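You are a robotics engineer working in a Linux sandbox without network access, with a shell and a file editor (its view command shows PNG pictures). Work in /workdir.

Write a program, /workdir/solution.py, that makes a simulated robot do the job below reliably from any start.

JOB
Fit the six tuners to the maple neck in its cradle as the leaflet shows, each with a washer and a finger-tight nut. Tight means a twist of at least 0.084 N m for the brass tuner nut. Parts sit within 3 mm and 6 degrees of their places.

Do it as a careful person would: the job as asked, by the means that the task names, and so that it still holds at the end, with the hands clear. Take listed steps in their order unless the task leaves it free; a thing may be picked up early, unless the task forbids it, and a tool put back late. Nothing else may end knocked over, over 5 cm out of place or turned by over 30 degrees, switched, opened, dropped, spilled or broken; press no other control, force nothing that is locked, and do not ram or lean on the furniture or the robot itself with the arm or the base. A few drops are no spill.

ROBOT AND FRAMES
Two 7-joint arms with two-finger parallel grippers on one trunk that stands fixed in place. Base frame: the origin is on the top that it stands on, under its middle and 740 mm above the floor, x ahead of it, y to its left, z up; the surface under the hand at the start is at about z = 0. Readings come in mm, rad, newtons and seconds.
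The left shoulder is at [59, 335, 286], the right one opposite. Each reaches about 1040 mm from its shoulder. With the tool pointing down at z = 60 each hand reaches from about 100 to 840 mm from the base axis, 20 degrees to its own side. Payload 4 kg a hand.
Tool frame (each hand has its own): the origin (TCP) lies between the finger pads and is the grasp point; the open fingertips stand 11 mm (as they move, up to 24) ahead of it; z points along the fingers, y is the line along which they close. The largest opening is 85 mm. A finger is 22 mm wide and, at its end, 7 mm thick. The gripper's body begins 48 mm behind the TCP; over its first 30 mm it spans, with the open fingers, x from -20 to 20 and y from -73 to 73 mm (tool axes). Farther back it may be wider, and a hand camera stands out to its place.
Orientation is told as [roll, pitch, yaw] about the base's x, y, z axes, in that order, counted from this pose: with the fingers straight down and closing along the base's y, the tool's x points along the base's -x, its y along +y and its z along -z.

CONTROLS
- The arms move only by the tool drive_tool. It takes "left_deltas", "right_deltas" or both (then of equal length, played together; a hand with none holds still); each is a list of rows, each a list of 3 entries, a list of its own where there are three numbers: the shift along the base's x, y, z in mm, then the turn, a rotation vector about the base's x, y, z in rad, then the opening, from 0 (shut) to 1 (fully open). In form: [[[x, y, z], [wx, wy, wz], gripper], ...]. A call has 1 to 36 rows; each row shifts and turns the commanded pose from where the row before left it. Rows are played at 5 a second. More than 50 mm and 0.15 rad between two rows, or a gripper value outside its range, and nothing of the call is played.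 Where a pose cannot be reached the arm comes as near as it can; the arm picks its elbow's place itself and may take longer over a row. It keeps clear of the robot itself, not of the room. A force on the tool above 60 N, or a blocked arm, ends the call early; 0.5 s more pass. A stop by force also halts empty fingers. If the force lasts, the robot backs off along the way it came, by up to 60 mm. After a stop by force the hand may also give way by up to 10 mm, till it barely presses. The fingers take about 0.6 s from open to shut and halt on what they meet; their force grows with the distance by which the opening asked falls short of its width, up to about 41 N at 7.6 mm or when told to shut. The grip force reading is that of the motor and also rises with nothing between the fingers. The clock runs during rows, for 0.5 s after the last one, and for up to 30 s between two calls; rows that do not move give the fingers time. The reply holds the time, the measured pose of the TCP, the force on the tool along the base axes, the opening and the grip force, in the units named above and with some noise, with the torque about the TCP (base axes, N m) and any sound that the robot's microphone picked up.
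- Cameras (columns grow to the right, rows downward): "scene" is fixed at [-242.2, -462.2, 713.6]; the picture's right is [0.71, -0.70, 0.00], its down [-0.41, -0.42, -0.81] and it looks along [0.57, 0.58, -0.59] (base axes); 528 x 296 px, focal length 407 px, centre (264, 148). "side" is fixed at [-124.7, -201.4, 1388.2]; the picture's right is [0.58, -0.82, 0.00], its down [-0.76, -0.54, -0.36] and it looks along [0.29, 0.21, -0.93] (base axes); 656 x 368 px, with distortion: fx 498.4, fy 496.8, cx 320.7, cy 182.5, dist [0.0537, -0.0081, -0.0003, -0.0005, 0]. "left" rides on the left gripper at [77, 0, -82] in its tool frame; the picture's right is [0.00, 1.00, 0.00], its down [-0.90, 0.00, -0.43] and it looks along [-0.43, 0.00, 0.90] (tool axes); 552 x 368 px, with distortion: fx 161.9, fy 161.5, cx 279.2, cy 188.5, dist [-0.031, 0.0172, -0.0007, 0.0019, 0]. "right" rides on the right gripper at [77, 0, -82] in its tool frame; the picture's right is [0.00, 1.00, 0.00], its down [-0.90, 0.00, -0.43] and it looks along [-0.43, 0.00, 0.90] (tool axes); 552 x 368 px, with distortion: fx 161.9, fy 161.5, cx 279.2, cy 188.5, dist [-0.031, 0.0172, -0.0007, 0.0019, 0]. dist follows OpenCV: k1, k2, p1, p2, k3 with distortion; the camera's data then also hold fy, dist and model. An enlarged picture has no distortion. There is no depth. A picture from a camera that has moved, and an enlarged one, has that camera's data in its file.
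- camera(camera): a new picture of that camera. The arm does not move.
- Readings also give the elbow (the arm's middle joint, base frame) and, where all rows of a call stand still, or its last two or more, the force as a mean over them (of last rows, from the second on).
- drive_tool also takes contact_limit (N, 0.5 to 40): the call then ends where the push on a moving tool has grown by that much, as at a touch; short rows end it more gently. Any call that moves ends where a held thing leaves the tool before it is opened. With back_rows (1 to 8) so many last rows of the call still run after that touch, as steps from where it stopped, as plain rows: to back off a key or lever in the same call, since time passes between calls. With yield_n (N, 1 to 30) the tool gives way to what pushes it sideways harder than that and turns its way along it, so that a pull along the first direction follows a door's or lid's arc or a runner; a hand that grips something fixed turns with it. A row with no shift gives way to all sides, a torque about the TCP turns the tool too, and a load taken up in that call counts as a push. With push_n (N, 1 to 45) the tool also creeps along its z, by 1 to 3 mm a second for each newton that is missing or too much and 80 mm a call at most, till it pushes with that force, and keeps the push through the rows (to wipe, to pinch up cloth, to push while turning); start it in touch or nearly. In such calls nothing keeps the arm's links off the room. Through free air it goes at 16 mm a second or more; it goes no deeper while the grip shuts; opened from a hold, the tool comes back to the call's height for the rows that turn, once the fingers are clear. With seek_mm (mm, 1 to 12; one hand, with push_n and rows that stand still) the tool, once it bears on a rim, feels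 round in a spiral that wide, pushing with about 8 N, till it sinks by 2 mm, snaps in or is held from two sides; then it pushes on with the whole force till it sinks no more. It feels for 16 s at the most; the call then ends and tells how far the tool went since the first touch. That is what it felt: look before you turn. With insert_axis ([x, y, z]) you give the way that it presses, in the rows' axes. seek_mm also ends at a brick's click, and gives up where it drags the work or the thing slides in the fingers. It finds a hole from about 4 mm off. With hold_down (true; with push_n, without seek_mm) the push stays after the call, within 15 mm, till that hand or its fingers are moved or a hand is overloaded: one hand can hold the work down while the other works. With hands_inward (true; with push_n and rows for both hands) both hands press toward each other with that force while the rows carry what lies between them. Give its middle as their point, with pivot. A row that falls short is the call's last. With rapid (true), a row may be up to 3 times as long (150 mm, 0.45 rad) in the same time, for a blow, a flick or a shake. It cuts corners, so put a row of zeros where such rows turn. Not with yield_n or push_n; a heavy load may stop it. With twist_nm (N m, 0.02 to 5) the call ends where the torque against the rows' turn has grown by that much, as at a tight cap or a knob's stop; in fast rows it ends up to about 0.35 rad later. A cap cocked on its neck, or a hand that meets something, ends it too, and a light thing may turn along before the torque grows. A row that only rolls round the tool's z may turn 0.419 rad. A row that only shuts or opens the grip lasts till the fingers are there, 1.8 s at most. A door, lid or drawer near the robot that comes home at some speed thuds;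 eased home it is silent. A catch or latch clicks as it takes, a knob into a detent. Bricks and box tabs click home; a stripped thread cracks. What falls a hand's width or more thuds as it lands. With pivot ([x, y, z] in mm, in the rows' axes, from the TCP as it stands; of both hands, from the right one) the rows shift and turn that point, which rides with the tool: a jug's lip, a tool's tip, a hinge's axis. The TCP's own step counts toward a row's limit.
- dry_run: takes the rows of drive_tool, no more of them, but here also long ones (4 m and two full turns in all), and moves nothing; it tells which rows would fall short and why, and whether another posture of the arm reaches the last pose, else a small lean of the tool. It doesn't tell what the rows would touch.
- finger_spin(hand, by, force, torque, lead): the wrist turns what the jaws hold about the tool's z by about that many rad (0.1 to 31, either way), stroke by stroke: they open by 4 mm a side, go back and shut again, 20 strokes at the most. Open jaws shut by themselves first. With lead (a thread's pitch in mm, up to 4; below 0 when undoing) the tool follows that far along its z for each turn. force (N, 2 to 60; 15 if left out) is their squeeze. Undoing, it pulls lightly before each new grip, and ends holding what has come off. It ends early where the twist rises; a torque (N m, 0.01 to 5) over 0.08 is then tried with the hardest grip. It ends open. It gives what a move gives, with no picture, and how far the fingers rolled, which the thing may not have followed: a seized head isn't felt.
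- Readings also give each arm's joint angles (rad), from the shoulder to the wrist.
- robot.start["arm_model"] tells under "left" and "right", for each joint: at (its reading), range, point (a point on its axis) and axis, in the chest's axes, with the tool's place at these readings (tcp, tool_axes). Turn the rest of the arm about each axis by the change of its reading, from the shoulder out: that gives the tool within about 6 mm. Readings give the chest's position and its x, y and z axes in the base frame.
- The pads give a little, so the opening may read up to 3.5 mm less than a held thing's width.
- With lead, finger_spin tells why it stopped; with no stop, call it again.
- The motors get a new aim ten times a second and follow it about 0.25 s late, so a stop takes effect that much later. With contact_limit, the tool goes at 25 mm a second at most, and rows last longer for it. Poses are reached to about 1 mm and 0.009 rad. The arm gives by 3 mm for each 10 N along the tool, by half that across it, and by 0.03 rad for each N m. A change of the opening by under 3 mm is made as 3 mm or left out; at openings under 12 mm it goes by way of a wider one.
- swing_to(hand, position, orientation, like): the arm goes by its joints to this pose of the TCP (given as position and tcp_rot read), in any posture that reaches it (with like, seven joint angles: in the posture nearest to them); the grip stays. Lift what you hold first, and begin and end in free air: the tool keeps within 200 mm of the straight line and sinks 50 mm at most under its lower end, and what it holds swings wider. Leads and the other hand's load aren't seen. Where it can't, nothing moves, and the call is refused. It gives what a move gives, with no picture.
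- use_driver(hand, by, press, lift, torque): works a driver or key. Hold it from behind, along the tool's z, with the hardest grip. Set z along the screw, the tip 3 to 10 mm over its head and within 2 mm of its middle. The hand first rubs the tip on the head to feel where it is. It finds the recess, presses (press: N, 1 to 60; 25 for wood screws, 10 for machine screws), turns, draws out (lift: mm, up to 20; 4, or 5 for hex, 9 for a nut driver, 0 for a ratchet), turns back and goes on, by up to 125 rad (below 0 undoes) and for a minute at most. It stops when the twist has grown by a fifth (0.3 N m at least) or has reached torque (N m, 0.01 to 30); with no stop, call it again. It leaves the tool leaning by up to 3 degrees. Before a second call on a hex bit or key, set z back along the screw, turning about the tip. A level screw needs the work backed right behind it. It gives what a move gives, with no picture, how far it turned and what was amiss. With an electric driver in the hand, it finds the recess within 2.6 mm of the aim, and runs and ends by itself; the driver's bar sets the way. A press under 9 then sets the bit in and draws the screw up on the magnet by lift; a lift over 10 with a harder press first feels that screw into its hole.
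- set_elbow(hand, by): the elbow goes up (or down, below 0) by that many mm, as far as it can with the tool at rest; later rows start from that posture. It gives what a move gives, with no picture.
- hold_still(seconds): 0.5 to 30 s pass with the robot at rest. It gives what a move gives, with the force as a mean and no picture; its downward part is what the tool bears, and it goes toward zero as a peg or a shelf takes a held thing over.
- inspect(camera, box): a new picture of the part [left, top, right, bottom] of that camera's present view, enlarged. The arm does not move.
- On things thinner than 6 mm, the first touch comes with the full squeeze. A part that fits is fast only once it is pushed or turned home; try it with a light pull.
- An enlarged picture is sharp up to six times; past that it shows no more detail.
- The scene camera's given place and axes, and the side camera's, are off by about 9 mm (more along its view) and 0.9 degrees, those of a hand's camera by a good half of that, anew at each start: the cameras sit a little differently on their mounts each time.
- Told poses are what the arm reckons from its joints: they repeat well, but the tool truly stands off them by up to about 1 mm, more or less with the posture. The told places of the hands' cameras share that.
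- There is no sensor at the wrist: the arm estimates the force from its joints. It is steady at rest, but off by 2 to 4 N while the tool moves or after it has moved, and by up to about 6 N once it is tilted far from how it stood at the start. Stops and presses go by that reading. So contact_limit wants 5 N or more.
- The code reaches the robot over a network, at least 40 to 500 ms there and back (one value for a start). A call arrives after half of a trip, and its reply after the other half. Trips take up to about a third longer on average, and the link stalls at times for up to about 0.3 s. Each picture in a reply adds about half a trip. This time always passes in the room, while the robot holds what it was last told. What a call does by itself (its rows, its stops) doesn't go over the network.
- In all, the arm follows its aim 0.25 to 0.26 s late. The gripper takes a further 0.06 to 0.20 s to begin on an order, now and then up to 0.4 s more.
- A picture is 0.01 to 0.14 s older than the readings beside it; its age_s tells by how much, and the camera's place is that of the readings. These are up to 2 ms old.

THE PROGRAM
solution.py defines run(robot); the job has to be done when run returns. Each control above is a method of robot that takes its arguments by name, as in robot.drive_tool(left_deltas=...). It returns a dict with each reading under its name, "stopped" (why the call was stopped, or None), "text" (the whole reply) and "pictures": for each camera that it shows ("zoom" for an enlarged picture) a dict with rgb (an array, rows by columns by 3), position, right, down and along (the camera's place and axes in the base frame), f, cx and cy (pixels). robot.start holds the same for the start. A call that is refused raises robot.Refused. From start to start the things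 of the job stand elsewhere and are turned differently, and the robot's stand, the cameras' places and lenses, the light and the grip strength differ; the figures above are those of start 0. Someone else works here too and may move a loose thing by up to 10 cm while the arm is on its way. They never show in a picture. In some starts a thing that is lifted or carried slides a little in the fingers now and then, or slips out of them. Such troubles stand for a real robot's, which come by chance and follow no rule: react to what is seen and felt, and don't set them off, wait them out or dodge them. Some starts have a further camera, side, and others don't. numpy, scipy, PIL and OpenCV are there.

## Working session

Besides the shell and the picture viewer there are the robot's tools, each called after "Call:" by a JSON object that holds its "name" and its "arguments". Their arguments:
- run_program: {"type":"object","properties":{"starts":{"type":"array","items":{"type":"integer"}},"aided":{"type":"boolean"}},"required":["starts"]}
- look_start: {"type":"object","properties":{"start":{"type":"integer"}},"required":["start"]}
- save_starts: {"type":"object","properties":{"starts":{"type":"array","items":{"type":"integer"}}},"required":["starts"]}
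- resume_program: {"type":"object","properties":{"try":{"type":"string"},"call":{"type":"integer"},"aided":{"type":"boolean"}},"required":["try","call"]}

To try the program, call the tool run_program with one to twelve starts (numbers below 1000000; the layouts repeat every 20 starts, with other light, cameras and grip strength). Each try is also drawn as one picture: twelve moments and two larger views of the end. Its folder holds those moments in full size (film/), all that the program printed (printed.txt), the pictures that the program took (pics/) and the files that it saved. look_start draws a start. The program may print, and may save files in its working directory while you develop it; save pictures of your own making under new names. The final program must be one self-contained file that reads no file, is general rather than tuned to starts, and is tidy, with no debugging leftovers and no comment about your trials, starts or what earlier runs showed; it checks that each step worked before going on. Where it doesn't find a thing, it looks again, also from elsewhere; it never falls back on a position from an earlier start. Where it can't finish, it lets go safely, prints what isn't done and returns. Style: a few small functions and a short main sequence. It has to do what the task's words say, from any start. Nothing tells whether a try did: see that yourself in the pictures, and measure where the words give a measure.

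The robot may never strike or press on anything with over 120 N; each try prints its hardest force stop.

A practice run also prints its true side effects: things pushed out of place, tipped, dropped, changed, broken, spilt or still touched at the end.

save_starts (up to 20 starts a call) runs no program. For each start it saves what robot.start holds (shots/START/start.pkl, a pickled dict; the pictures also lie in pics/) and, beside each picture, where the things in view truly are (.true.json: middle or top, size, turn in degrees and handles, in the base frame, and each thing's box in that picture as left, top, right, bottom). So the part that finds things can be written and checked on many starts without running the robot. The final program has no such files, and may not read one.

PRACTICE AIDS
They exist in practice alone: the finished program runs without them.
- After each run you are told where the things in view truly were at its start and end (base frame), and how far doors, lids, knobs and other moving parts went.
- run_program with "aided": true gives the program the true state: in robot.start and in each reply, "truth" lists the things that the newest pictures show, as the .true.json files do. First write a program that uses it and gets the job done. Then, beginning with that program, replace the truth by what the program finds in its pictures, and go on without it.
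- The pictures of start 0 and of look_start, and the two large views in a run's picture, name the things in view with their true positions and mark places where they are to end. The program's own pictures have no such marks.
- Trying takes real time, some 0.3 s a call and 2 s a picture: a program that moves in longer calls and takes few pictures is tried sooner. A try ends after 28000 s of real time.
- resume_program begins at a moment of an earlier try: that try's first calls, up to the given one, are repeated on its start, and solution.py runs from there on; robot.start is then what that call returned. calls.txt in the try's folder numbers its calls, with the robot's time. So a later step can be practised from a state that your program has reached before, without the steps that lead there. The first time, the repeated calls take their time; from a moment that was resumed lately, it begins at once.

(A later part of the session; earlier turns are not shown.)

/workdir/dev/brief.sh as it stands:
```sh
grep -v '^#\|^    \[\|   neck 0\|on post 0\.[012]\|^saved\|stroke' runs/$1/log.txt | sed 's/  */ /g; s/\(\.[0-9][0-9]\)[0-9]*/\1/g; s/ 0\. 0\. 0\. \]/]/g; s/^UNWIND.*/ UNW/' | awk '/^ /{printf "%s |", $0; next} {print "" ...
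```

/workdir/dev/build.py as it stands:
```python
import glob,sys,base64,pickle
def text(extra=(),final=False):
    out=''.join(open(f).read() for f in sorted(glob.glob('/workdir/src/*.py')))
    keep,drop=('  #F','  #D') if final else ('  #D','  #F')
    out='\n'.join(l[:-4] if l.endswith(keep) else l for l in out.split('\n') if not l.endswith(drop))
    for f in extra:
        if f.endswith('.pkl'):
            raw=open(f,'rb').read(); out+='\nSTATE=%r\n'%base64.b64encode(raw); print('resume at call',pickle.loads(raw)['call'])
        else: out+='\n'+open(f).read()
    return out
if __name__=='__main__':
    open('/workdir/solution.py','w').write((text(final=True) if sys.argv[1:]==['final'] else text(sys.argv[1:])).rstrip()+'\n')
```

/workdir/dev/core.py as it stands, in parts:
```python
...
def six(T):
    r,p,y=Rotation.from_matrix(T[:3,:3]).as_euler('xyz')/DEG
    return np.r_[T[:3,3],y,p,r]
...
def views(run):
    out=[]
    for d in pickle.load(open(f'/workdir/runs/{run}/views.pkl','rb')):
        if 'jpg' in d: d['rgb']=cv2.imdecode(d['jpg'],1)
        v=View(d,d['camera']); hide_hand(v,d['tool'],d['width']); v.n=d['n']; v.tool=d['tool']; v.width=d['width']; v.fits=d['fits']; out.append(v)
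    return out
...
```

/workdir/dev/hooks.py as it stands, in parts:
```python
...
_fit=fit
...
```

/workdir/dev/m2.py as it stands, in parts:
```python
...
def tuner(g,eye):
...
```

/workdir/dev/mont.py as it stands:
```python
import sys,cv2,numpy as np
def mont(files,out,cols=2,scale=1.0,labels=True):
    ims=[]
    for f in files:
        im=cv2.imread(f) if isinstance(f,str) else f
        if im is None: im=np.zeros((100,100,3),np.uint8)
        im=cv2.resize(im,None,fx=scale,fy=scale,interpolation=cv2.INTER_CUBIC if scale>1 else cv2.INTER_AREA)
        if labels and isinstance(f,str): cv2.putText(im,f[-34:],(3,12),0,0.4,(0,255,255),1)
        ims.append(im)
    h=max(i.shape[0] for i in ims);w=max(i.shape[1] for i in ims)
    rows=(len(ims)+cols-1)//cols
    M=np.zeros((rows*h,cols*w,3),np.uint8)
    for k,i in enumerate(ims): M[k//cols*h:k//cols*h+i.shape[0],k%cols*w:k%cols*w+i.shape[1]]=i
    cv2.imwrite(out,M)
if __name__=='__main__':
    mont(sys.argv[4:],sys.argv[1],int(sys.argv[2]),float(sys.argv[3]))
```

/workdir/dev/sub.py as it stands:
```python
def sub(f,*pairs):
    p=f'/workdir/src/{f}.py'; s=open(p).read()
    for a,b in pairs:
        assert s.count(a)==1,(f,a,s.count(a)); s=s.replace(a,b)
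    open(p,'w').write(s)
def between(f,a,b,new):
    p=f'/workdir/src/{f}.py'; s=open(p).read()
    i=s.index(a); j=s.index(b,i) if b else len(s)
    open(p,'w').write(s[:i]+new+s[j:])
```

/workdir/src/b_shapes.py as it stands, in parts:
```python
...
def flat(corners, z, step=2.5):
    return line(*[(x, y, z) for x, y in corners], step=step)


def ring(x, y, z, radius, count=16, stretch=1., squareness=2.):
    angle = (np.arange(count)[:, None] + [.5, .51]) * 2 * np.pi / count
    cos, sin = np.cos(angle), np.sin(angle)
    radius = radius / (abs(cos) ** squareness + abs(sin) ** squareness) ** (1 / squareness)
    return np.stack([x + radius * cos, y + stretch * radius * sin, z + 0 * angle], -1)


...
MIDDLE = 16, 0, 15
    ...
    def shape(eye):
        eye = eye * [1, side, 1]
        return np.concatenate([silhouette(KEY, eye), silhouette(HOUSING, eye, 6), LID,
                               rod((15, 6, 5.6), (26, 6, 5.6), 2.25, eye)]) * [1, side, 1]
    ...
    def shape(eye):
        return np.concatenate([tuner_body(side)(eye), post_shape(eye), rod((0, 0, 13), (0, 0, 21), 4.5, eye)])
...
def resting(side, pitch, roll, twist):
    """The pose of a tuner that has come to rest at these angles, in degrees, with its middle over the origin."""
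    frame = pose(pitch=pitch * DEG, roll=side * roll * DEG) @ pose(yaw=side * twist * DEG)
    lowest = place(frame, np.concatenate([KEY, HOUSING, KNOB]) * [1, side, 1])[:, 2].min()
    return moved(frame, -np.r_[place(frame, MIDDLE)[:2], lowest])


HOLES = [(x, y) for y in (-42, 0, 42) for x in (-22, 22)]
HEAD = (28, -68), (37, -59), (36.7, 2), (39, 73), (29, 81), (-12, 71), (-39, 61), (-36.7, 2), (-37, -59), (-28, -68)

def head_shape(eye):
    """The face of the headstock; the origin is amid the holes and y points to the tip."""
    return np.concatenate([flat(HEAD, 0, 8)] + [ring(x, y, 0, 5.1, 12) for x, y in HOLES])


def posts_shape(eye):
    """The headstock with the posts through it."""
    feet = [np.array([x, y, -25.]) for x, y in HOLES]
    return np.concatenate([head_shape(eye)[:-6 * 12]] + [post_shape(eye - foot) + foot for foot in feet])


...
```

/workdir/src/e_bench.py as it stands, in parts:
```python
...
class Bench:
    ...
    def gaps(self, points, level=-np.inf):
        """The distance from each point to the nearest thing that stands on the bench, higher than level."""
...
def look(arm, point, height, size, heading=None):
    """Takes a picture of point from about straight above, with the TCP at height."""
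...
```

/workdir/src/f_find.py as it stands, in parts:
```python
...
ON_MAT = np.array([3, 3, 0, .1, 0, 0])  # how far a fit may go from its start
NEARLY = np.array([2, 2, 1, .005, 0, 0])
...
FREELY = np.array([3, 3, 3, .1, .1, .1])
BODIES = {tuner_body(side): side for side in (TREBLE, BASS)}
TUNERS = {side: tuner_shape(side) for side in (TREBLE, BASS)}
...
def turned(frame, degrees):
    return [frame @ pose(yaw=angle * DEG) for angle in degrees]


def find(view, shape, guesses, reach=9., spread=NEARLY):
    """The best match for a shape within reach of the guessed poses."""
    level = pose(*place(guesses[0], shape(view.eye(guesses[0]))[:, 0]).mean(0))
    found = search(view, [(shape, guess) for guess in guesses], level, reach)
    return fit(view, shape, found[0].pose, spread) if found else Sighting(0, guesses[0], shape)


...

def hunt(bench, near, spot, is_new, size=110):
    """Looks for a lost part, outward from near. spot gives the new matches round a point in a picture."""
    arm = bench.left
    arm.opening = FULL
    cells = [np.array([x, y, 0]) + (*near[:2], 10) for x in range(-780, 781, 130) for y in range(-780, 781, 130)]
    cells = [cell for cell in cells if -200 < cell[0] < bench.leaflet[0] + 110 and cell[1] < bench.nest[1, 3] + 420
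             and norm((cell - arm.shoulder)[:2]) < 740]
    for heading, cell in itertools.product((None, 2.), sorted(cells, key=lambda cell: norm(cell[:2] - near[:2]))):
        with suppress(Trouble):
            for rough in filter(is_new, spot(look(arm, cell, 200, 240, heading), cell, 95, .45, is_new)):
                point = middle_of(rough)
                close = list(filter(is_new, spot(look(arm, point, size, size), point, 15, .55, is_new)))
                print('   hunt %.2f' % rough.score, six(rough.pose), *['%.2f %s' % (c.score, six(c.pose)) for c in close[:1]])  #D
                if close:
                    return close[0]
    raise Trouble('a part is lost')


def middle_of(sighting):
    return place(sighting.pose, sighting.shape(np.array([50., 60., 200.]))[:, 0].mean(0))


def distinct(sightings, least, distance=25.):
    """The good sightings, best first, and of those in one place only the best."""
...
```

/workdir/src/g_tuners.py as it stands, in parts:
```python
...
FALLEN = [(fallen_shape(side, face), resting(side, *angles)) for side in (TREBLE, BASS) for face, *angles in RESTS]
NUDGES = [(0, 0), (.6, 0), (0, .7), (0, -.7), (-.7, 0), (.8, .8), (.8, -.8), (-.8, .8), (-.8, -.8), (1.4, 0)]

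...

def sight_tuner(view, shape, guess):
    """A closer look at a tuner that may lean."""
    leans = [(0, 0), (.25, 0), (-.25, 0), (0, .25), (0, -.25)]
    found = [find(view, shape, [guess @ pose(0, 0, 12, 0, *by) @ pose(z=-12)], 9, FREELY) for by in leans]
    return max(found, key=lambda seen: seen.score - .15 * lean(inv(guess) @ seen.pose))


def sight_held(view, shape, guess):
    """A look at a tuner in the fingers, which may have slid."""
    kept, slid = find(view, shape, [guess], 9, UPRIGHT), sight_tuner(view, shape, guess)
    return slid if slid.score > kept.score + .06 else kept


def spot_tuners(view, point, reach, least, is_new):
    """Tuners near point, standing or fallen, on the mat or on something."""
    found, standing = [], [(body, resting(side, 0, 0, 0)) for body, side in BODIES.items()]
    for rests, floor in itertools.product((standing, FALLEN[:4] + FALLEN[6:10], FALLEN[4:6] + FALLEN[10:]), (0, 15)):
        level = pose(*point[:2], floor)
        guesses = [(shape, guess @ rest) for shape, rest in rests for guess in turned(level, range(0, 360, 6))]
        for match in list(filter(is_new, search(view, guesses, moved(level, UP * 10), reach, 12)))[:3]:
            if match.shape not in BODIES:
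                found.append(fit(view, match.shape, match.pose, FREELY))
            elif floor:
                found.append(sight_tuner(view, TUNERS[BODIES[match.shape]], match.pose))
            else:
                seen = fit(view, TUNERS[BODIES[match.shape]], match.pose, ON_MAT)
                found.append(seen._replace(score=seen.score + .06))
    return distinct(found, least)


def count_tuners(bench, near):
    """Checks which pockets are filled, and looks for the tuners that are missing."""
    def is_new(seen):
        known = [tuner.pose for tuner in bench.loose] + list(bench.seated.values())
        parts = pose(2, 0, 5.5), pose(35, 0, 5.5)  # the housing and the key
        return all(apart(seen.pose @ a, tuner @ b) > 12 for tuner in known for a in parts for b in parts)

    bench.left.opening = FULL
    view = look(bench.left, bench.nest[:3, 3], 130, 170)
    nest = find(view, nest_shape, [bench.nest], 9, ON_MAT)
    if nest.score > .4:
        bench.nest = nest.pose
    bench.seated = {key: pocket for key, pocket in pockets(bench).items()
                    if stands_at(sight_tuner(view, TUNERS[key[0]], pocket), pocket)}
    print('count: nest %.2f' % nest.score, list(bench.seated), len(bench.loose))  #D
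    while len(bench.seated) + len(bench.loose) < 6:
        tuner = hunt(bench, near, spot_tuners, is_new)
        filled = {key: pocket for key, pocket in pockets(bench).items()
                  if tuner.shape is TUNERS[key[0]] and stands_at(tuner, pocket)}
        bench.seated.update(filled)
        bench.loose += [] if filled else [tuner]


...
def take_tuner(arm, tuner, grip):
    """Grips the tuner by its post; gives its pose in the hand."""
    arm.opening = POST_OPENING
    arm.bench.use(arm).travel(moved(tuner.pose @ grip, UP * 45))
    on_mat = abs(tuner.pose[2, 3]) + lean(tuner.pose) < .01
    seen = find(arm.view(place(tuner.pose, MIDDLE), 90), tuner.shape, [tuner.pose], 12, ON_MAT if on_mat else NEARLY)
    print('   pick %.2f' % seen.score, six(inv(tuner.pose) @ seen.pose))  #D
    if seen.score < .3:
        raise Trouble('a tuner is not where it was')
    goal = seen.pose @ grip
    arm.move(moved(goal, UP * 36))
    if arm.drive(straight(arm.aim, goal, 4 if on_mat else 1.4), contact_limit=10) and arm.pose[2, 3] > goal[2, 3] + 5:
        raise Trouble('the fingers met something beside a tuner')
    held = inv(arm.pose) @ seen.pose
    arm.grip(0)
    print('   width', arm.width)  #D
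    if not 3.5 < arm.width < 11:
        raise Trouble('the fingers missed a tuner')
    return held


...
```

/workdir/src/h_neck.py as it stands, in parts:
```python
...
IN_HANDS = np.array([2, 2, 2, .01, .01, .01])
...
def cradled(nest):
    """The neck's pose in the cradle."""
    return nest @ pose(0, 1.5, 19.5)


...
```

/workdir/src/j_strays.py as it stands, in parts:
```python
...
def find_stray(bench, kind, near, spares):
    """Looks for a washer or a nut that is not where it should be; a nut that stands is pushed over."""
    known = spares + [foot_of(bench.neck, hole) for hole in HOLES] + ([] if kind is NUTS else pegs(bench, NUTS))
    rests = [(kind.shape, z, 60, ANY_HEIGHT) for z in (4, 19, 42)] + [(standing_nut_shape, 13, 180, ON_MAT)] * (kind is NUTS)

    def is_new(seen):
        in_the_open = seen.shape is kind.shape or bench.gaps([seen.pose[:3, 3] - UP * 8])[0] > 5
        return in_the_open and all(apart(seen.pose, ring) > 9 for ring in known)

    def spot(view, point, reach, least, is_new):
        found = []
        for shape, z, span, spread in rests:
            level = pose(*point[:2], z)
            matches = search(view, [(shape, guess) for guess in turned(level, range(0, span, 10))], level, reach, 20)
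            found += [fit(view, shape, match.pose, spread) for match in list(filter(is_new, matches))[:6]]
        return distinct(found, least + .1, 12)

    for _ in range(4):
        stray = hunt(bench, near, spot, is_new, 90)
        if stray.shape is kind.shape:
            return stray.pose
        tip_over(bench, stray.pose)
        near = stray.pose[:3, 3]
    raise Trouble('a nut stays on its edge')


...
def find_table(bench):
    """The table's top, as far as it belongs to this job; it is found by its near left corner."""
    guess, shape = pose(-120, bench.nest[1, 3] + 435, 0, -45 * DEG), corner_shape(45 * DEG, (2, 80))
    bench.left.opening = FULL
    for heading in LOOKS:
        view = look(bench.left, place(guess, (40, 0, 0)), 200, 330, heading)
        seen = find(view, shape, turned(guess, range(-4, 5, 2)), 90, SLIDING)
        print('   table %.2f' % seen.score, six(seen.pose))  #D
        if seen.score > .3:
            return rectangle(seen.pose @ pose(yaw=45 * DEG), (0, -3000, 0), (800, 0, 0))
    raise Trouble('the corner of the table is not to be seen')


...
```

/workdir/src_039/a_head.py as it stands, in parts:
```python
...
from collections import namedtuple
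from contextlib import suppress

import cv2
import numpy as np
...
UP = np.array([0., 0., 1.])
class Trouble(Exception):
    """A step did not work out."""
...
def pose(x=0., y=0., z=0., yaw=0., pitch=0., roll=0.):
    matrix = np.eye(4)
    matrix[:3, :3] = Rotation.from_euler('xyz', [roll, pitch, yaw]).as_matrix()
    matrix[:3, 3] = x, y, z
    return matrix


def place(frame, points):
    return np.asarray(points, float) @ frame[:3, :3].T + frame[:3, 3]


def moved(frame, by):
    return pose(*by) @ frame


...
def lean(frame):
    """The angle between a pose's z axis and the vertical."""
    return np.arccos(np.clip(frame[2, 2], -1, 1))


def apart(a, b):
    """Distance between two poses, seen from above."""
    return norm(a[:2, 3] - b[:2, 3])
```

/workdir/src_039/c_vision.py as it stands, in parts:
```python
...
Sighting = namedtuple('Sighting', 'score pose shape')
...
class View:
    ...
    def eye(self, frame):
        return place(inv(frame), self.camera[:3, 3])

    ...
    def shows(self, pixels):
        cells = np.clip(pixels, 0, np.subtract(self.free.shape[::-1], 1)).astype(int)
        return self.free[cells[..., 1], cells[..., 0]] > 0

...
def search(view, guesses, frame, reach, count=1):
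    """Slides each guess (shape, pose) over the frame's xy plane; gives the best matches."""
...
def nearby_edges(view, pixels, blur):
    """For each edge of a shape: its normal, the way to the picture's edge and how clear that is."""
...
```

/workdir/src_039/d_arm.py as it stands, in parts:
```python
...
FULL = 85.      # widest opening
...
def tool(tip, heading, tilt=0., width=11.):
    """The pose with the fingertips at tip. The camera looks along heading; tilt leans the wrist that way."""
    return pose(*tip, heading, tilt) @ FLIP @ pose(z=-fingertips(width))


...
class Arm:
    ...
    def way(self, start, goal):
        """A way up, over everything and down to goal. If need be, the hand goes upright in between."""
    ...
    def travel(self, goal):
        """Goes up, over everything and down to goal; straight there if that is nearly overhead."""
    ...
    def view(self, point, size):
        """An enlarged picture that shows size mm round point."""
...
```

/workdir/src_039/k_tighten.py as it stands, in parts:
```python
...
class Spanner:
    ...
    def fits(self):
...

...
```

View /workdir/runs/043_start13/film.png

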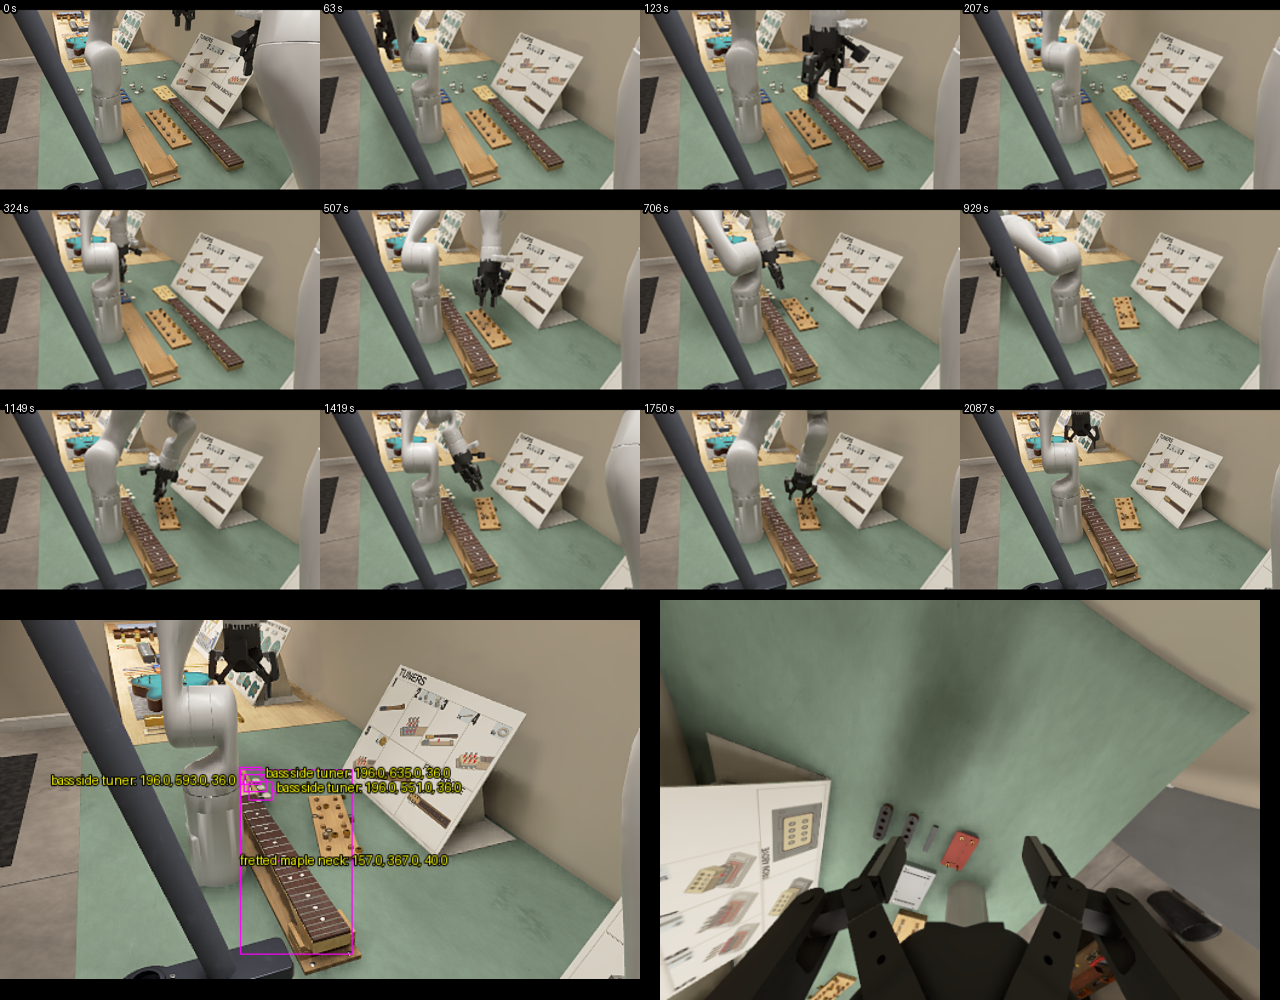

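```bash
cd /workdir; for s in 13 1 4; do echo "=== $s"; sh dev/brief.sh 043_start$s 1500 | grep -m1 -A1 '^stray' | cut -c1-900; grep '60 N\|over 60\|above' runs/043_start$s/log.txt | head -3 | cut -c1-260; done; echo; sh dev/brief.sh 043_start6 1900 | grep -m1 '^stray' | cut -c560-1500
```

```text
=== 13
stray [ 114. -287.] [270.8 307.79 15.42] [([271.0, 308.0, 13.0], 180)] hook left [105. 14. 14.] 21 26 [261.5 411.65 11.6 ] | flat 0.81 [0.18 0.04 1.6 ] | dragged 5.0 [ 5.97 -101.34 0. ] [1.5, 1.0, 0.6] | flat 0.81 [-1.1 0.26 1.6 ] | hook left [105. 14. 14.] 20 25 [261.5 411.65 11.6 ] | flat 0.80 [-0.06 -0.05 1.6 ] | dragged 5.1 [ 0.47 -0.34 0. ] [1.4, -0.9, 6.3] | flat 0.80 [-1.99 -0.39 1.6 ] | hook right [-75. 14. 14.] 6 6 [237.5 415.65 11.6 ] | flat 0.68 [-1.12 -0.42 1.6 ] | dragged 5.8 [ 1.82 -0.36 0. ] [3.4, -1.4, 4.0] | flat 0.72 [-1.26 -1.23 1.6 ] | hook right [-165. 14. -14.] 2 2 [225.5 425.59 11.6 ] | flat 0.70 [-0.42 0.66 1.6 ] | corner 0.22 inside 18.0 aside 6.5 [-1.73 -5.95 0. 0.02 0. 0. ] | dragged 5.2 [ 3.05 -1.08 0. ] [3.5, -1.5, 3.0] | flat 0.65 [0.27 1.47 1.6 ] | corner 0.00 inside 10.4 aside -3.4 [ 0. -0. 0. 0. 0. 0.] | dragged 5.0 [0.53 0.31 0. ] [-1.4, -2.9, 3.2] | fla
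washer left [180. -24.] [247.21 201.03 21.6 1.33] 366 642.1 pick 0.61 [ 0.72 0.93 0. -0.42] | width 11.2 [-1.02 0.64 -4.77] |
#301 drive_tool {'left_deltas': 21, 'contact_limit': 15} t 514.9 ('l', [269.2, 307.3, 38.8], [0.246, 0.248, 1.831], 'F', [1.5, 1.0, 0.6], 'T', [-0.18, 0.2, -0.03], 'w', 0.0, 31.5) ['stops so far: 1, the hardest at 60 N', 'stopped in row 3 (left hand): the forc
#302 drive_tool {'left_deltas': 3} t 516.1 ('l', [269.0, 307.7, 77.4], [0.242, 0.246, 1.831], 'F', [0.7, 0.7, 0.2], 'T', [-0.04, 0.06, -0.05], 'w', 0.0, 30.7) ['stops so far: 1, the hardest at 60 N']
#303 drive_tool {'left_deltas': 1} t 517.3 ('l', [269.1, 307.5, 77.1], [0.244, 0.246, 1.831], 'F', [0.5, 0.7, 0.7], 'T', [-0.09, 0.03, 0.0], 'w', 40.1, 0.0) ['stops so far: 1, the hardest at 60 N']
=== 1
stray [ 84. -365.] [289.81 180.33 14.73] [([290.0, 179.0, 13.0], 180)] hook right [150. 14. -14.] 6 48 [300.51 195.22 11.6 ] | flat 0.69 [ 0.6 -1.37 1.6 ] | dragged 5.2 [-0.17 -1.57 0. ] [-1.4, -1.5, 5.1] | flat 0.77 [-1.08 1.26 1.6 ] | hook left [105. 14. 14.] 38 43 [308.51 383.22 11.6 ] | flat 0.82 [-0.53 1.46 1.6 ] | dragged 4.7 [0.16 0.29 0. ] [-0.2, 1.6, 5.8] | flat 0.71 [-2.17 -1.11 1.6 ] | hook left [-90. 14. -14.] 7 7 [332.51 383.22 11.6 ] | flat 0.79 [ 0.79 -1.15 1.6 ] | dragged 5.8 [0.2 0.13 0. ] [-0.6, 1.8, 5.6] | flat 0.81 [-2.78 -1.23 1.6 ] | hook left [-105. 14. -25.] 2 2 [342.11 393.21 11.6 ] | flat 0.84 [-0.2 0.39 1.6 ] | corner 0.31 inside 17.6 aside -6.7 [-1.32 5.66 0. 0.05 0. 0. ] | dragged 5.4 [-0.09 -0.04 0. ] [-1.4, 3.3, 6.7] | flat 0.81 [-0.71 -2.66 1.6 ] | corner 0.19 inside 17.0 aside 7.1 [-5.89 -0.01 0. -0.01 0. 0. ] | dragged 5.3 [-0.63 -2.26 0. ] [-0.1, -1.8, 
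Setback: a washer does not get to a corner. hunt 0.90 [309.79 329.75 19.86 0.22 0. 0. ] 0.88 [310.31 330.98 22.52 9.03 0. 0. ] |
#1997 drive_tool {'left_deltas': 1} t 3504.7 ('l', [352.5, 421.8, 41.9], [0.248, 0.248, -0.52], 'F', [-1.6, -0.8, 2.2], 'T', [0.12, -0.23, 0.18], 'w', 0.9, 0.1) ['stops so far: 1, the hardest at 60 N', 'stopped in row 1 (left hand): the force on the tool passe
#1998 drive_tool {'left_deltas': 1} t 3505.8 ('l', [352.8, 424.7, 38.2], [0.25, 0.244, -0.518], 'F', [-2.3, 1.8, 13.4], 'T', [-0.1, -0.37, 0.18], 'w', 0.0, 0.0) ['stops so far: 1, the hardest at 60 N']
#1999 drive_tool {'left_deltas': 9, 'contact_limit': 6} t 3507.1 ('l', [352.4, 424.6, 38.4], [0.244, 0.248, -0.52], 'F', [-1.2, 1.6, 5.4], 'T', [-0.01, -0.09, 0.2], 'w', 0.0, 0.1) ['stops so far: 1, the hardest at 60 N', 'stopped in row 3 (left hand): contact'
=== 4
stray [ 100. -354.] [306.75 240.62 15.5 ] [([307.0, 241.0, 13.0], 180)] hook left [135. 14. 14.] 5 36 [316.22 256.72 11.6 ] | flat 0.81 [-0.08 0.73 1.6 ] | dragged 4.8 [-0.32 -1.78 0. ] [-0.6, -3.3, 4.3] | flat 0.82 [-1.38 -0.08 1.6 ] | hook left [90. 14. 14.] 21 32 [316.22 356.72 11.6 ] | flat 0.81 [0.44 0.28 1.6 ] | dragged 4.8 [-0.91 -0.77 0. ] [1.6, -3.4, 5.0] | flat 0.77 [-1.68 -0.33 1.6 ] | hook right [-90. 14. 14.] 12 12 [288.22 392.72 11.6 ] | flat 0.83 [ 0.25 -0.36 1.6 ] | dragged 5.0 [ 1.67 -0.08 0. ] [3.6, 0.6, 4.3] | flat 0.87 [ 1.27 -4.39 1.6 ] |
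Setback: a washer is out of reach. hunt 0.89 [278.67 359.51 22.22 0.55 0. 0. ] 0.81 [277.94 359.73 23. 19.13 0. 0. ] |
#656 drive_tool {'left_deltas': 1} t 1034.0 ('l', [329.9, 538.2, 45.0], [0.451, 0.26, -2.62], 'F', [-2.4, -0.7, 8.1], 'T', [0.09, -0.18, 0.14], 'w', 0.0, 0.0) ['stops so far: 1, the hardest at 60 N', 'stopped in row 1 (left hand): the force on the tool passed 
#657 drive_tool {'left_deltas': 18, 'contact_limit': 6} t 1035.4 ('l', [329.5, 538.3, 45.2], [0.447, 0.257, -2.622], 'F', [-2.1, -1.7, 4.7], 'T', [0.15, -0.17, 0.13], 'w', 0.0, 0.0) ['stops so far: 1, the hardest at 60 N', 'stopped in row 4 (left hand): contac
#658 drive_tool {'left_deltas': 3} t 1036.6 ('l', [330.2, 538.6, 82.6], [0.443, 0.253, -2.62], 'F', [-0.8, -0.3, -1.0], 'T', [0.09, -0.25, 0.04], 'w', 0.0, 0.0) ['stops so far: 1, the hardest at 60 N']

. ] [3.1, 0.3, 1.3] | flat 0.79 [-0.32 -0.68 1.6 ] | corner 0.79 inside 14.2 aside -1.2 [-3.53 3.95 0. -0.1 0. 0. ] | dragged 3.8 [-0.04 -0.43 0. ] [0.7, 2.5, 4.2] | flat 0.80 [2.4 0.29 1.6 ] | corner 0.85 inside 8.5 aside 0.3 [-4.12 4.86 0. 0.05 0. 0. ] | dragged 3.8 [-0.14 0.8 0. ] [1.8, 3.4, 0.3] | flat 0.12 [ 0.9 -4.8 1.6] |
```

```bash
cd /workdir; cp -r src src_043; python3 - <<'E'
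import sys; sys.path.insert(0,'dev')
from sub import *
between('c_vision','def fit(view',None,'''def evidence(view, shape, frame, slack):
    """For each edge of a shape: how it moves with the pose, how far off it is, how clear, and whether in view."""
    edges, probes = shape(view.eye(frame)), np.diag([.1, .1, .1, .001, .001, .001])
    scale = view.focal / norm(view.eye(frame) - edges[:, 0].mean(0))
    blur = max(1., .2 * scale) ** (1 - slack[1]) * max(1., slack[0] * scale) ** slack[1]
    pixels = view.pixels(frame, edges)
    normal, offset, weight = nearby_edges(view, pixels, blur)
    shifts = np.array([view.pixels(frame @ pose(*probe), edges[:, 0]) - pixels[:, 0] for probe in probes])
    return (shifts * normal).sum(2).T / probes.diagonal() / blur, offset / blur, weight, view.shows(pixels[:, 0])


def fit(views, shape, start, spread, slack=1.5):
    """Refines a pose in one or more pictures; spread tells how far x, y, z, yaw, pitch and roll may be off."""
    change = np.zeros(6)
    for share in np.r_[np.linspace(1, 0, 8), 0, 0, 0]:
        found = (evidence(view, shape, start @ pose(*change * spread), (slack, share)) for view in views)
        slopes, offset, weight, shown = map(np.concatenate, zip(*found))
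        weighted = (slopes * spread).T * weight
        change = np.linalg.solve(weighted @ (slopes * spread) + np.eye(6), weighted @ (offset + slopes @ (change * spread)))
    return Sighting(weight.sum() / max(shown.sum(), .6 * len(weight)), start @ pose(*change * spread), shape)
''')
E
grep -n 'fit(view' src/*.py | cut -c1-170; grep -n 'fit(' dev/hooks.py | cut -c1-200
```

```text
src/c_vision.py:116:def fit(views, shape, start, spread, slack=1.5):
src/d_arm.py:258:        best = max((fit(view, shape, start.pose, np.array([4, 4, 4, .012, .012, .012]), 2)
src/f_find.py:23:    return fit(view, shape, found[0].pose, spread) if found else Sighting(0, guesses[0], shape)
src/f_find.py:30:    found = [fit(view, TUNERS[BODIES[match.shape]], match.pose, ON_MAT)
src/g_tuners.py:41:                found.append(fit(view, match.shape, match.pose, FREELY))
src/g_tuners.py:45:                seen = fit(view, TUNERS[BODIES[match.shape]], match.pose, ON_MAT)
src/h_neck.py:65:    seen = fit(view, neck_shape, find(view, head_shape, [head]).pose, ON_MAT)
src/i_rings.py:45:    seen = max((fit(view, kind.shape, foot @ pose(0, 0, kind.seat + z, turn * DEG), ON_POST, 1)
src/j_strays.py:29:            found += [fit(view, shape, match.pose, spread) for match in list(filter(is_new, matches))[:6]]
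32:def fit(view,shape,start,spread,*a,**k):
33:    s=_fit(view,shape,start,spread,*a,**k)
```

```bash
cd /workdir; python3 - <<'E'
import sys; sys.path.insert(0,'dev')
from sub import *
between('c_vision','def evidence(',None,'''def fit(views, shape, start, spread, slack=1.5):
    """Refines a pose in one or more pictures; spread tells how far x, y, z, yaw, pitch and roll may be off."""
    change, probes = np.zeros(6), np.diag([.1, .1, .1, .001, .001, .001])
    for coarseness in np.r_[np.linspace(1, 0, 8), 0, 0, 0]:
        frame, matrix, vector, scores = start @ pose(*change), np.eye(6), np.zeros(6), []
        for view in views:
            edges = shape(view.eye(frame))
            scale = view.focal / norm(view.eye(frame) - edges[:, 0].mean(0))
            blur = max(1, .2 * scale) ** (1 - coarseness) * max(1, slack * scale) ** coarseness
            pixels = view.pixels(frame, edges)
            normal, offset, weight = nearby_edges(view, pixels, blur)
            shifts = [view.pixels(start @ pose(*change + p), edges[:, 0]) - pixels[:, 0] for p in probes]
            slopes = (np.array(shifts) * normal).sum(2).T / probes.diagonal()
            weighted = (slopes * spread).T * weight / blur ** 2
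            matrix += weighted @ (slopes * spread)
            vector += weighted @ (offset + slopes @ change)
            scores.append(weight.sum() / max(view.shows(pixels[:, 0]).sum(), .6 * len(weight)))
        change = spread * np.linalg.solve(matrix, vector)
    return Sighting(np.mean(scores), start @ pose(*change), shape)
''')
E
sed -i 's/fit(view, /fit([view], /' src/d_arm.py src/f_find.py src/g_tuners.py src/h_neck.py src/i_rings.py src/j_strays.py
python3 - <<'E'
s=open('/workdir/dev/hooks.py').read()
s=s.replace("""def fit(view,shape,start,spread,*a,**k):
    s=_fit(view,shape,start,spread,*a,**k)
    if hasattr(view,'fits'): view""","""def fit(views,shape,start,spread,*a,**k):
    s=_fit(views,shape,start,spread,*a,**k)
    for view in views:
      if hasattr(view,'fits') and s.score>.2*(len(view.fits)>3): view""")
open('/workdir/dev/hooks.py','w').write(s)
E
cat > dev/t34.py <<'E'
from core import *
V={v.n:v for v in views('043_start9')}
for pair in ((167,170),(170,192),(202,205),(205,207)):
    vs=[V[n] for n in pair]; out=[]; t=time.time()
    for i,(shape,rest) in enumerate(FALLEN):
      for floor in (0,15):
        level=pose(377,475,floor)
        for m in search(vs[0],[(shape,g@rest) for g in turned(level,range(0,360,6))],moved(level,UP*10),20,1):
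            out.append((fit(vs,shape,m.pose,FREELY,2.5),i,floor))
    print(pair,round(time.time()-t,1))
    for s,i,f in sorted(out,key=lambda o:-o[0].score)[:4]: print('   %.2f'%s.score,i,f,six(s.pose))
E
cd dev; python3 t34.py 2>&1 | grep -v Gimbal | cut -c1-150
```

```text
(167, 170) 1.9
   0.58 0 0 [371.35 489.43   9.08 -28.36  -3.62  84.25]
   0.55 1 15 [372.63 491.16  17.03 -28.86   1.51  99.68]
   0.55 1 0 [372.46 491.25  15.39 -28.9    1.78  98.99]
   0.53 0 15 [371.69 488.33  14.85 -27.51  -1.94  85.23]
(170, 192) 1.9
   0.51 0 0 [371.41 489.22   8.99 -28.5   -0.3   83.35]
   0.48 8 0 [372.81 490.52  13.53 -30.93  -7.33  99.11]
   0.42 1 0 [372.54 491.43  10.66 -28.97   3.06  99.64]
   0.42 8 15 [371.56 489.52  23.03 -27.13   1.94  83.88]
(202, 205) 1.8
   0.60 1 0 [374.19 489.79   9.59 -33.01  -2.84  99.88]
   0.56 9 0 [374.7  489.51  13.29 -36.07  -6.44 103.09]
   0.55 9 15 [374.2  489.32  16.48 -35.46  -5.1  102.11]
   0.55 1 15 [373.65 489.57  15.81 -33.23  -1.44  98.4 ]
(205, 207) 1.8
   0.60 0 0 [374.14 489.26  10.12 -32.96  -3.94  97.37]
   0.60 1 0 [374.23 489.41  10.16 -33.02  -3.27  98.22]
   0.52 8 0 [374.7  489.36  13.31 -35.66  -7.13 101.98]
   0.51 9 0 [374.9  489.72  14.39 -35.98  -6.45 105.36]
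```

```bash
cd /workdir; python3 - <<'E'
import sys; sys.path.insert(0,'dev')
from sub import *
sub('f_find',('''def find(view, shape, guesses, reach=9., spread=NEARLY):
    """The best match for a shape within reach of the guessed poses."""''','''def find(view, shape, guesses, reach=9., spread=NEARLY, others=()):
    """The best match for a shape within reach of the guessed poses; other pictures may help to refine it."""'''),
('return fit([view], shape, found[0].pose, spread) if','return fit([view, *others], shape, found[0].pose, spread) if'))
between('f_find','def hunt(','def middle_of','''def look_twice(arm, point, size):
    """Two close pictures of point, from over it and from one side, so that heights can be told."""
    first = look(arm, point, 110, size)
    sides = [moved(arm.aim, arm.aim[:3, :2] @ by * [1, 1, 0]) for by in ((70, 0), (30, 60), (30, -60), (-50, 0))]
    arm.travel(next(filter(arm.may_reach, sides), arm.aim))
    return first, arm.view(point, size)


def hunt(bench, near, spot, size):
    """Looks for a lost part, outward from near. spot gives the matches within some reach of a point in pictures."""
    arm = bench.left
    arm.opening = FULL
    cells = [np.array([x, y, 0]) + (*near[:2], 10) for x in range(-780, 781, 130) for y in range(-780, 781, 130)]
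    cells = [cell for cell in cells if -200 < cell[0] < bench.leaflet[0] + 110 and cell[1] < bench.nest[1, 3] + 420
             and norm((cell - arm.shoulder)[:2]) < 740]
    for heading, cell in itertools.product((None, 2.), sorted(cells, key=lambda cell: norm(cell[:2] - near[:2]))):
        with suppress(Trouble):
            for rough in spot([look(arm, cell, 200, 240, heading)], cell, 95):
                point = middle_of(rough)
                close = spot(look_twice(arm, point, size), point, 15)
                print('   hunt %.2f' % rough.score, six(rough.pose), *['%.2f %s' % (c.score, six(c.pose)) for c in close[:1]])  #D
                if close:
                    return close[0]
    raise Trouble('a part is lost')


''')
between('g_tuners','def sight_tuner(','def sight_held','''def sight_tuner(view, shape, guess, others=()):
    """A closer look at a tuner that may lean."""
    leans = [(0, 0), (.25, 0), (-.25, 0), (0, .25), (0, -.25)]
    found = [find(view, shape, [guess @ pose(0, 0, 12, 0, *by) @ pose(z=-12)], 9, FREELY, others) for by in leans]
    return max(found, key=lambda seen: seen.score - .15 * lean(inv(guess) @ seen.pose))


''')
between('g_tuners','def spot_tuners(','    bench.left.opening = FULL','''def refine_tuner(views, match, floor):
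    """Fits a matched tuner. On the mat it can only slide and turn; on a thing it may lie any way."""
    shape = TUNERS[BODIES[match.shape]] if match.shape in BODIES else match.shape
    if floor and match.shape in BODIES:
        return sight_tuner(views[0], shape, match.pose, views[1:])
    if floor:
        return fit(views, shape, match.pose, FREELY, 2.5)
    up = match.pose[2, :3] ** 2
    seen = fit(views, shape, match.pose, np.r_[3 * (1 - up), .1 * up[::-1]], 2)
    return seen._replace(score=seen.score + .06)


def spot_tuners(bench, views, point, reach):
    """Tuners near point that are not yet known, standing or fallen, on the mat or on something."""
    known = [tuner.pose for tuner in bench.loose] + list(bench.seated.values())
    parts = pose(2, 0, 5.5), pose(35, 0, 5.5)  # the housing and the key

    def is_new(seen):
        return all(apart(seen.pose @ a, tuner @ b) > 12 for tuner in known for a in parts for b in parts)

    found = []
    for (shape, rest), floor in itertools.product(STANDING + FALLEN, (0, 6, 18)):
        level = pose(*point[:2], floor)
        guesses = [(shape, guess @ rest) for guess in turned(level, range(0, 360, 8))]
        for match in list(filter(is_new, search(views[0], guesses, moved(level, UP * 10), reach, 8)))[:2]:
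            if match.score > .25 and (floor == 0 or bench.gaps([middle_of(match)])[0] < 22):
                found.append(refine_tuner(views, match, floor))
    return distinct(filter(is_new, found), .48)


def count_tuners(bench, near):
    """Checks which pockets are filled, and looks for the tuners that are missing."""
''')
sub('g_tuners',('hunt(bench, near, spot_tuners, is_new)','hunt(bench, near, partial(spot_tuners, bench), 110)'),
('NUDGES = ','STANDING = [(body, resting(side, 0, 0, 0)) for body, side in BODIES.items()]\nNUDGES = '),
('''    on_mat = abs(tuner.pose[2, 3]) + lean(tuner.pose) < .01
    seen = find(arm.view(place(tuner.pose, MIDDLE), 90), tuner.shape, [tuner.pose], 12, ON_MAT if on_mat else NEARLY)
''','''    on_mat = abs(tuner.pose[2, 3]) + lean(tuner.pose) < .01
    seen = tuner
    if tuner.shape in TUNERS.values():
        seen = find(arm.view(place(tuner.pose, MIDDLE), 90), tuner.shape, [tuner.pose], 12, ON_MAT if on_mat else NEARLY)
'''))
sub('a_head',('from contextlib import suppress\n','from contextlib import suppress\nfrom functools import partial\n'))
sub('j_strays',('''    def spot(view, point, reach, least, is_new):''','''    def spot(views, point, reach):'''),
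('matches = search(view, [','matches = search(views[0], ['),('fit([view], shape, match.pose, spread)','fit(views, shape, match.pose, spread)'),
('distinct(found, least + .1, 12)','distinct(filter(is_new, found), .57, 12)'),('hunt(bench, near, spot, is_new, 90)','hunt(bench, near, spot, 90)'))

sub('b_shapes',('''def head_shape(eye):
    """The face of the headstock; the origin is amid the holes and y points to the tip."""
    return np.concatenate([flat(HEAD, 0, 8)] + [ring(x, y, 0, 5.1, 12) for x, y in HOLES])
''','''def outline_shape(eye):
    """The rim of the headstock's face; the origin is amid the holes and y points to the tip."""
    return flat(HEAD, 0, 8)


def head_shape(eye):
    return np.concatenate([outline_shape(eye)] + [ring(x, y, 0, 5.1, 12) for x, y in HOLES])
'''),('[head_shape(eye)[:-6 * 12]]','[outline_shape(eye)]'))
E
cat > dev/t35.py <<'E'
from core import *
import os
for run in ['043_start%d'%s for s in (0,6,12,13,16,1,4)]+['039_start%d'%s for s in (3,8,10)]:
    st=pickle.load(open(f'/workdir/runs/{run}/state_fit_tuners.pkl','rb')); goal=cradled(st['nest']); out=[]
    for v in views(run):
        names=[f[3] for f in v.fits]
        if names and (names[0]=='posts_shape' and not any(o[0]=='P' for o in out) or names[0]=='nest_shape' and len(names)>20 and v.n<st['call']+70 and v.n>st['call']-5):
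            s=find(v,posts_shape,[goal],9,IN_HANDS); o=fit([v],outline_shape,s.pose,NEARLY)
            out.append(('P' if names[0]=='posts_shape' else 'n',v.n,round(s.score,2),round(o.score,2)))
    print(run,*['%s%d %.2f %.2f'%o for o in out])
V={v.n:v for v in views('043_start12')}; v=V[253]; g=v.fits[0][4]; g=V[253].tool@inv(V[250].tool)@V[250].fits[0][1]
for sag in range(0,17,4):
    s=find(v,head_shape,[moved(g,UP*-sag)],9,IN_HANDS); print(sag,round(s.score,2),six(inv(g)@s.pose))
E
cd dev; python3 t35.py 2>&1 | cut -c1-150
```

```text
043_start0 n161 0.44 0.24 P195 0.76 0.80
043_start6 n148 0.48 0.21 P186 0.72 0.79
043_start12 n262 0.76 0.84
043_start13 n204 0.44 0.22 P245 0.73 0.84
043_start16 n147 0.52 0.21 n177 0.54 0.20 P214 0.77 0.82
043_start1 n143 0.50 0.25 P182 0.78 0.85
043_start4 n140 0.45 0.19 P180 0.68 0.85
039_start3 n208 0.53 0.15 P241 0.74 0.84
039_start8 n219 0.43 0.15 P252 0.76 0.79
039_start10 P275 0.62 0.86
0 0.22 [-2.27 -8.56 -0.06  0.38  0.09 -0.16]
4 0.82 [-0.19 -1.46 -7.21  0.12 -0.08 -1.02]
8 0.81 [-0.21 -1.38 -7.38  0.08 -0.1  -0.92]
12 0.8 [-0.21 -1.31 -7.47  0.07 -0.07 -0.88]
16 0.27 [ -2.19   3.06 -14.34  -0.42   0.37   0.3 ]
```

```bash
cd /workdir; sh dev/brief.sh 043_start16 420 | grep -A3 -m1 '^neck' | cut -c1-420; grep -n 'left the tool' runs/043_start16/log.txt | cut -c1-330; grep -h 'grips' runs/04[3]_start*/log.txt runs/039_start*/log.txt | cut -c1-130
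```

```text
neck 0.89 [369.46 541.62 15.21 -0.42 0. 0. ] [-1.81 -0.73 0.71 -0.24 0. 0. ] grips [ -0. -21. 3.4 -90. -0. 0. ] [ -0. -440. 14.89 -90. -0. 0. ] | nest 0.76 [0.38 0.54 0.57 0.08 0. 0. ] | neck near 0.91 [ 0.18 0.29 -0.29] | widths 73.3 53.1 |
Setback: a part slipped out of the fingers.
count: nest 0.79 [(1, -1), (1, 0), (1, 1), (-1, -1), (-1, 0), (-1, 1)] 0 again 0.87 0.91 [-0.62 0.82 0. -0.59 0. 0. ] |
neck 0.89 [369.06 541.55 15.31 -0.61 0. 0. ] [-0.4 -0.07 0.1 -0.19 0. 0. ] grips [ -0. -21. 3.4 -90. -0. 0. ] [ -0. -440. 14.89 -90. -0. 0. ] | nest 0.76 [0.15 0.07 0.25 0.04 0. 0. ] | neck near 0.91 [ 0.04 0.97 -0.41 0.05 0. 0. ] | widths 73.3 53.1 | in hand 0.88 [-0.35 -0.38 -0.24 0. 0.1 -0.07] | down [ 0.39 0.32 43.66 -0.42 0.1 0.05] | in hand 0.87 [ 0.04 -0.02 0.09 -0.05 0.11 -0.02] | down [ 0.49 0.1 20.65 -0.35 
54:#169 drive_tool {'left_deltas': 4, 'right_deltas': 4} t 282.8 ('l', [368.7, 521.7, 107.8], [0.0, 0.002, -1.579], 'F', [-0.8, 2.0, -3.3], 'T', [0.05, -0.19, -0.15], 'w', 73.3, 36.8) ('r', [366.2, 101.3, 118.2], [0.0, 0.003, -1.576], 'F', [0.7, -0.2, 1.2], 'T', [0.09, 0.06, -0.04], 'w', 0.0, 16.7) ['stopped in row 4 (right hand
   grips [   0.   -117.14   17.39  -90.     20.      0.  ] [  -0.   -400.     14.89   90.     -0.      0.  ]
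   grips [ -0.  -21.    3.4 -90.   -0.    0. ] [  -0.   -440.     14.89   90.     -0.      0.  ]
   grips [   0.   -117.14   17.39  -90.     20.      0.  ] [  -0.   -400.     14.89   90.     -0.      0.  ]
   grips [ -0.  -21.    3.4 -90.   -0.    0. ] [  -0.   -440.     14.89  -90.     -0.      0.  ]
   grips [ -0.  -21.    3.4 -90.   -0.    0. ] [  -0.   -440.     14.89  -90.     -0.      0.  ]
   grips [ -0.  -21.    3.4 -90.   -0.    0. ] [  -0.   -440.     14.89  -90.     -0.      0.  ]
   grips [ -0.  -21.    3.4 -90.   -0.    0. ] [  -0.   -440.     14.89   90.     -0.      0.  ]
   grips [   0.   -117.14   17.39  -90.     20.      0.  ] [  -0.   -440.     14.89   90.     -0.      0.  ]
   grips [ -0.  -21.    3.4 -90.   -0.    0. ] [  -0.   -440.     14.89  -90.     -0.      0.  ]
   grips [  0.  -23.5   5.1 -90.   10.    0. ] [   0.   -395.66   16.72   90.     12.      0.  ]
   grips [   0.   -117.14   17.39  -90.     20.      0.  ] [  -0.   -400.     14.89   90.     -0.      0.  ]
   grips [   0.   -117.14   17.39  -90.     20.      0.  ] [  -0.   -440.     14.89   90.     -0.      0.  ]
   grips [   0.   -117.14   17.39  -90.     20.      0.  ] [  -0.   -400.     14.89   90.     -0.      0.  ]
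   grips [  0.  -23.5   5.1 -90.   10.    0. ] [  -0.   -440.     14.89   90.     -0.      0.  ]
   grips [   0.   -117.14   17.39  -90.     20.      0.  ] [  -0.   -400.     14.89   90.     -0.      0.  ]
```

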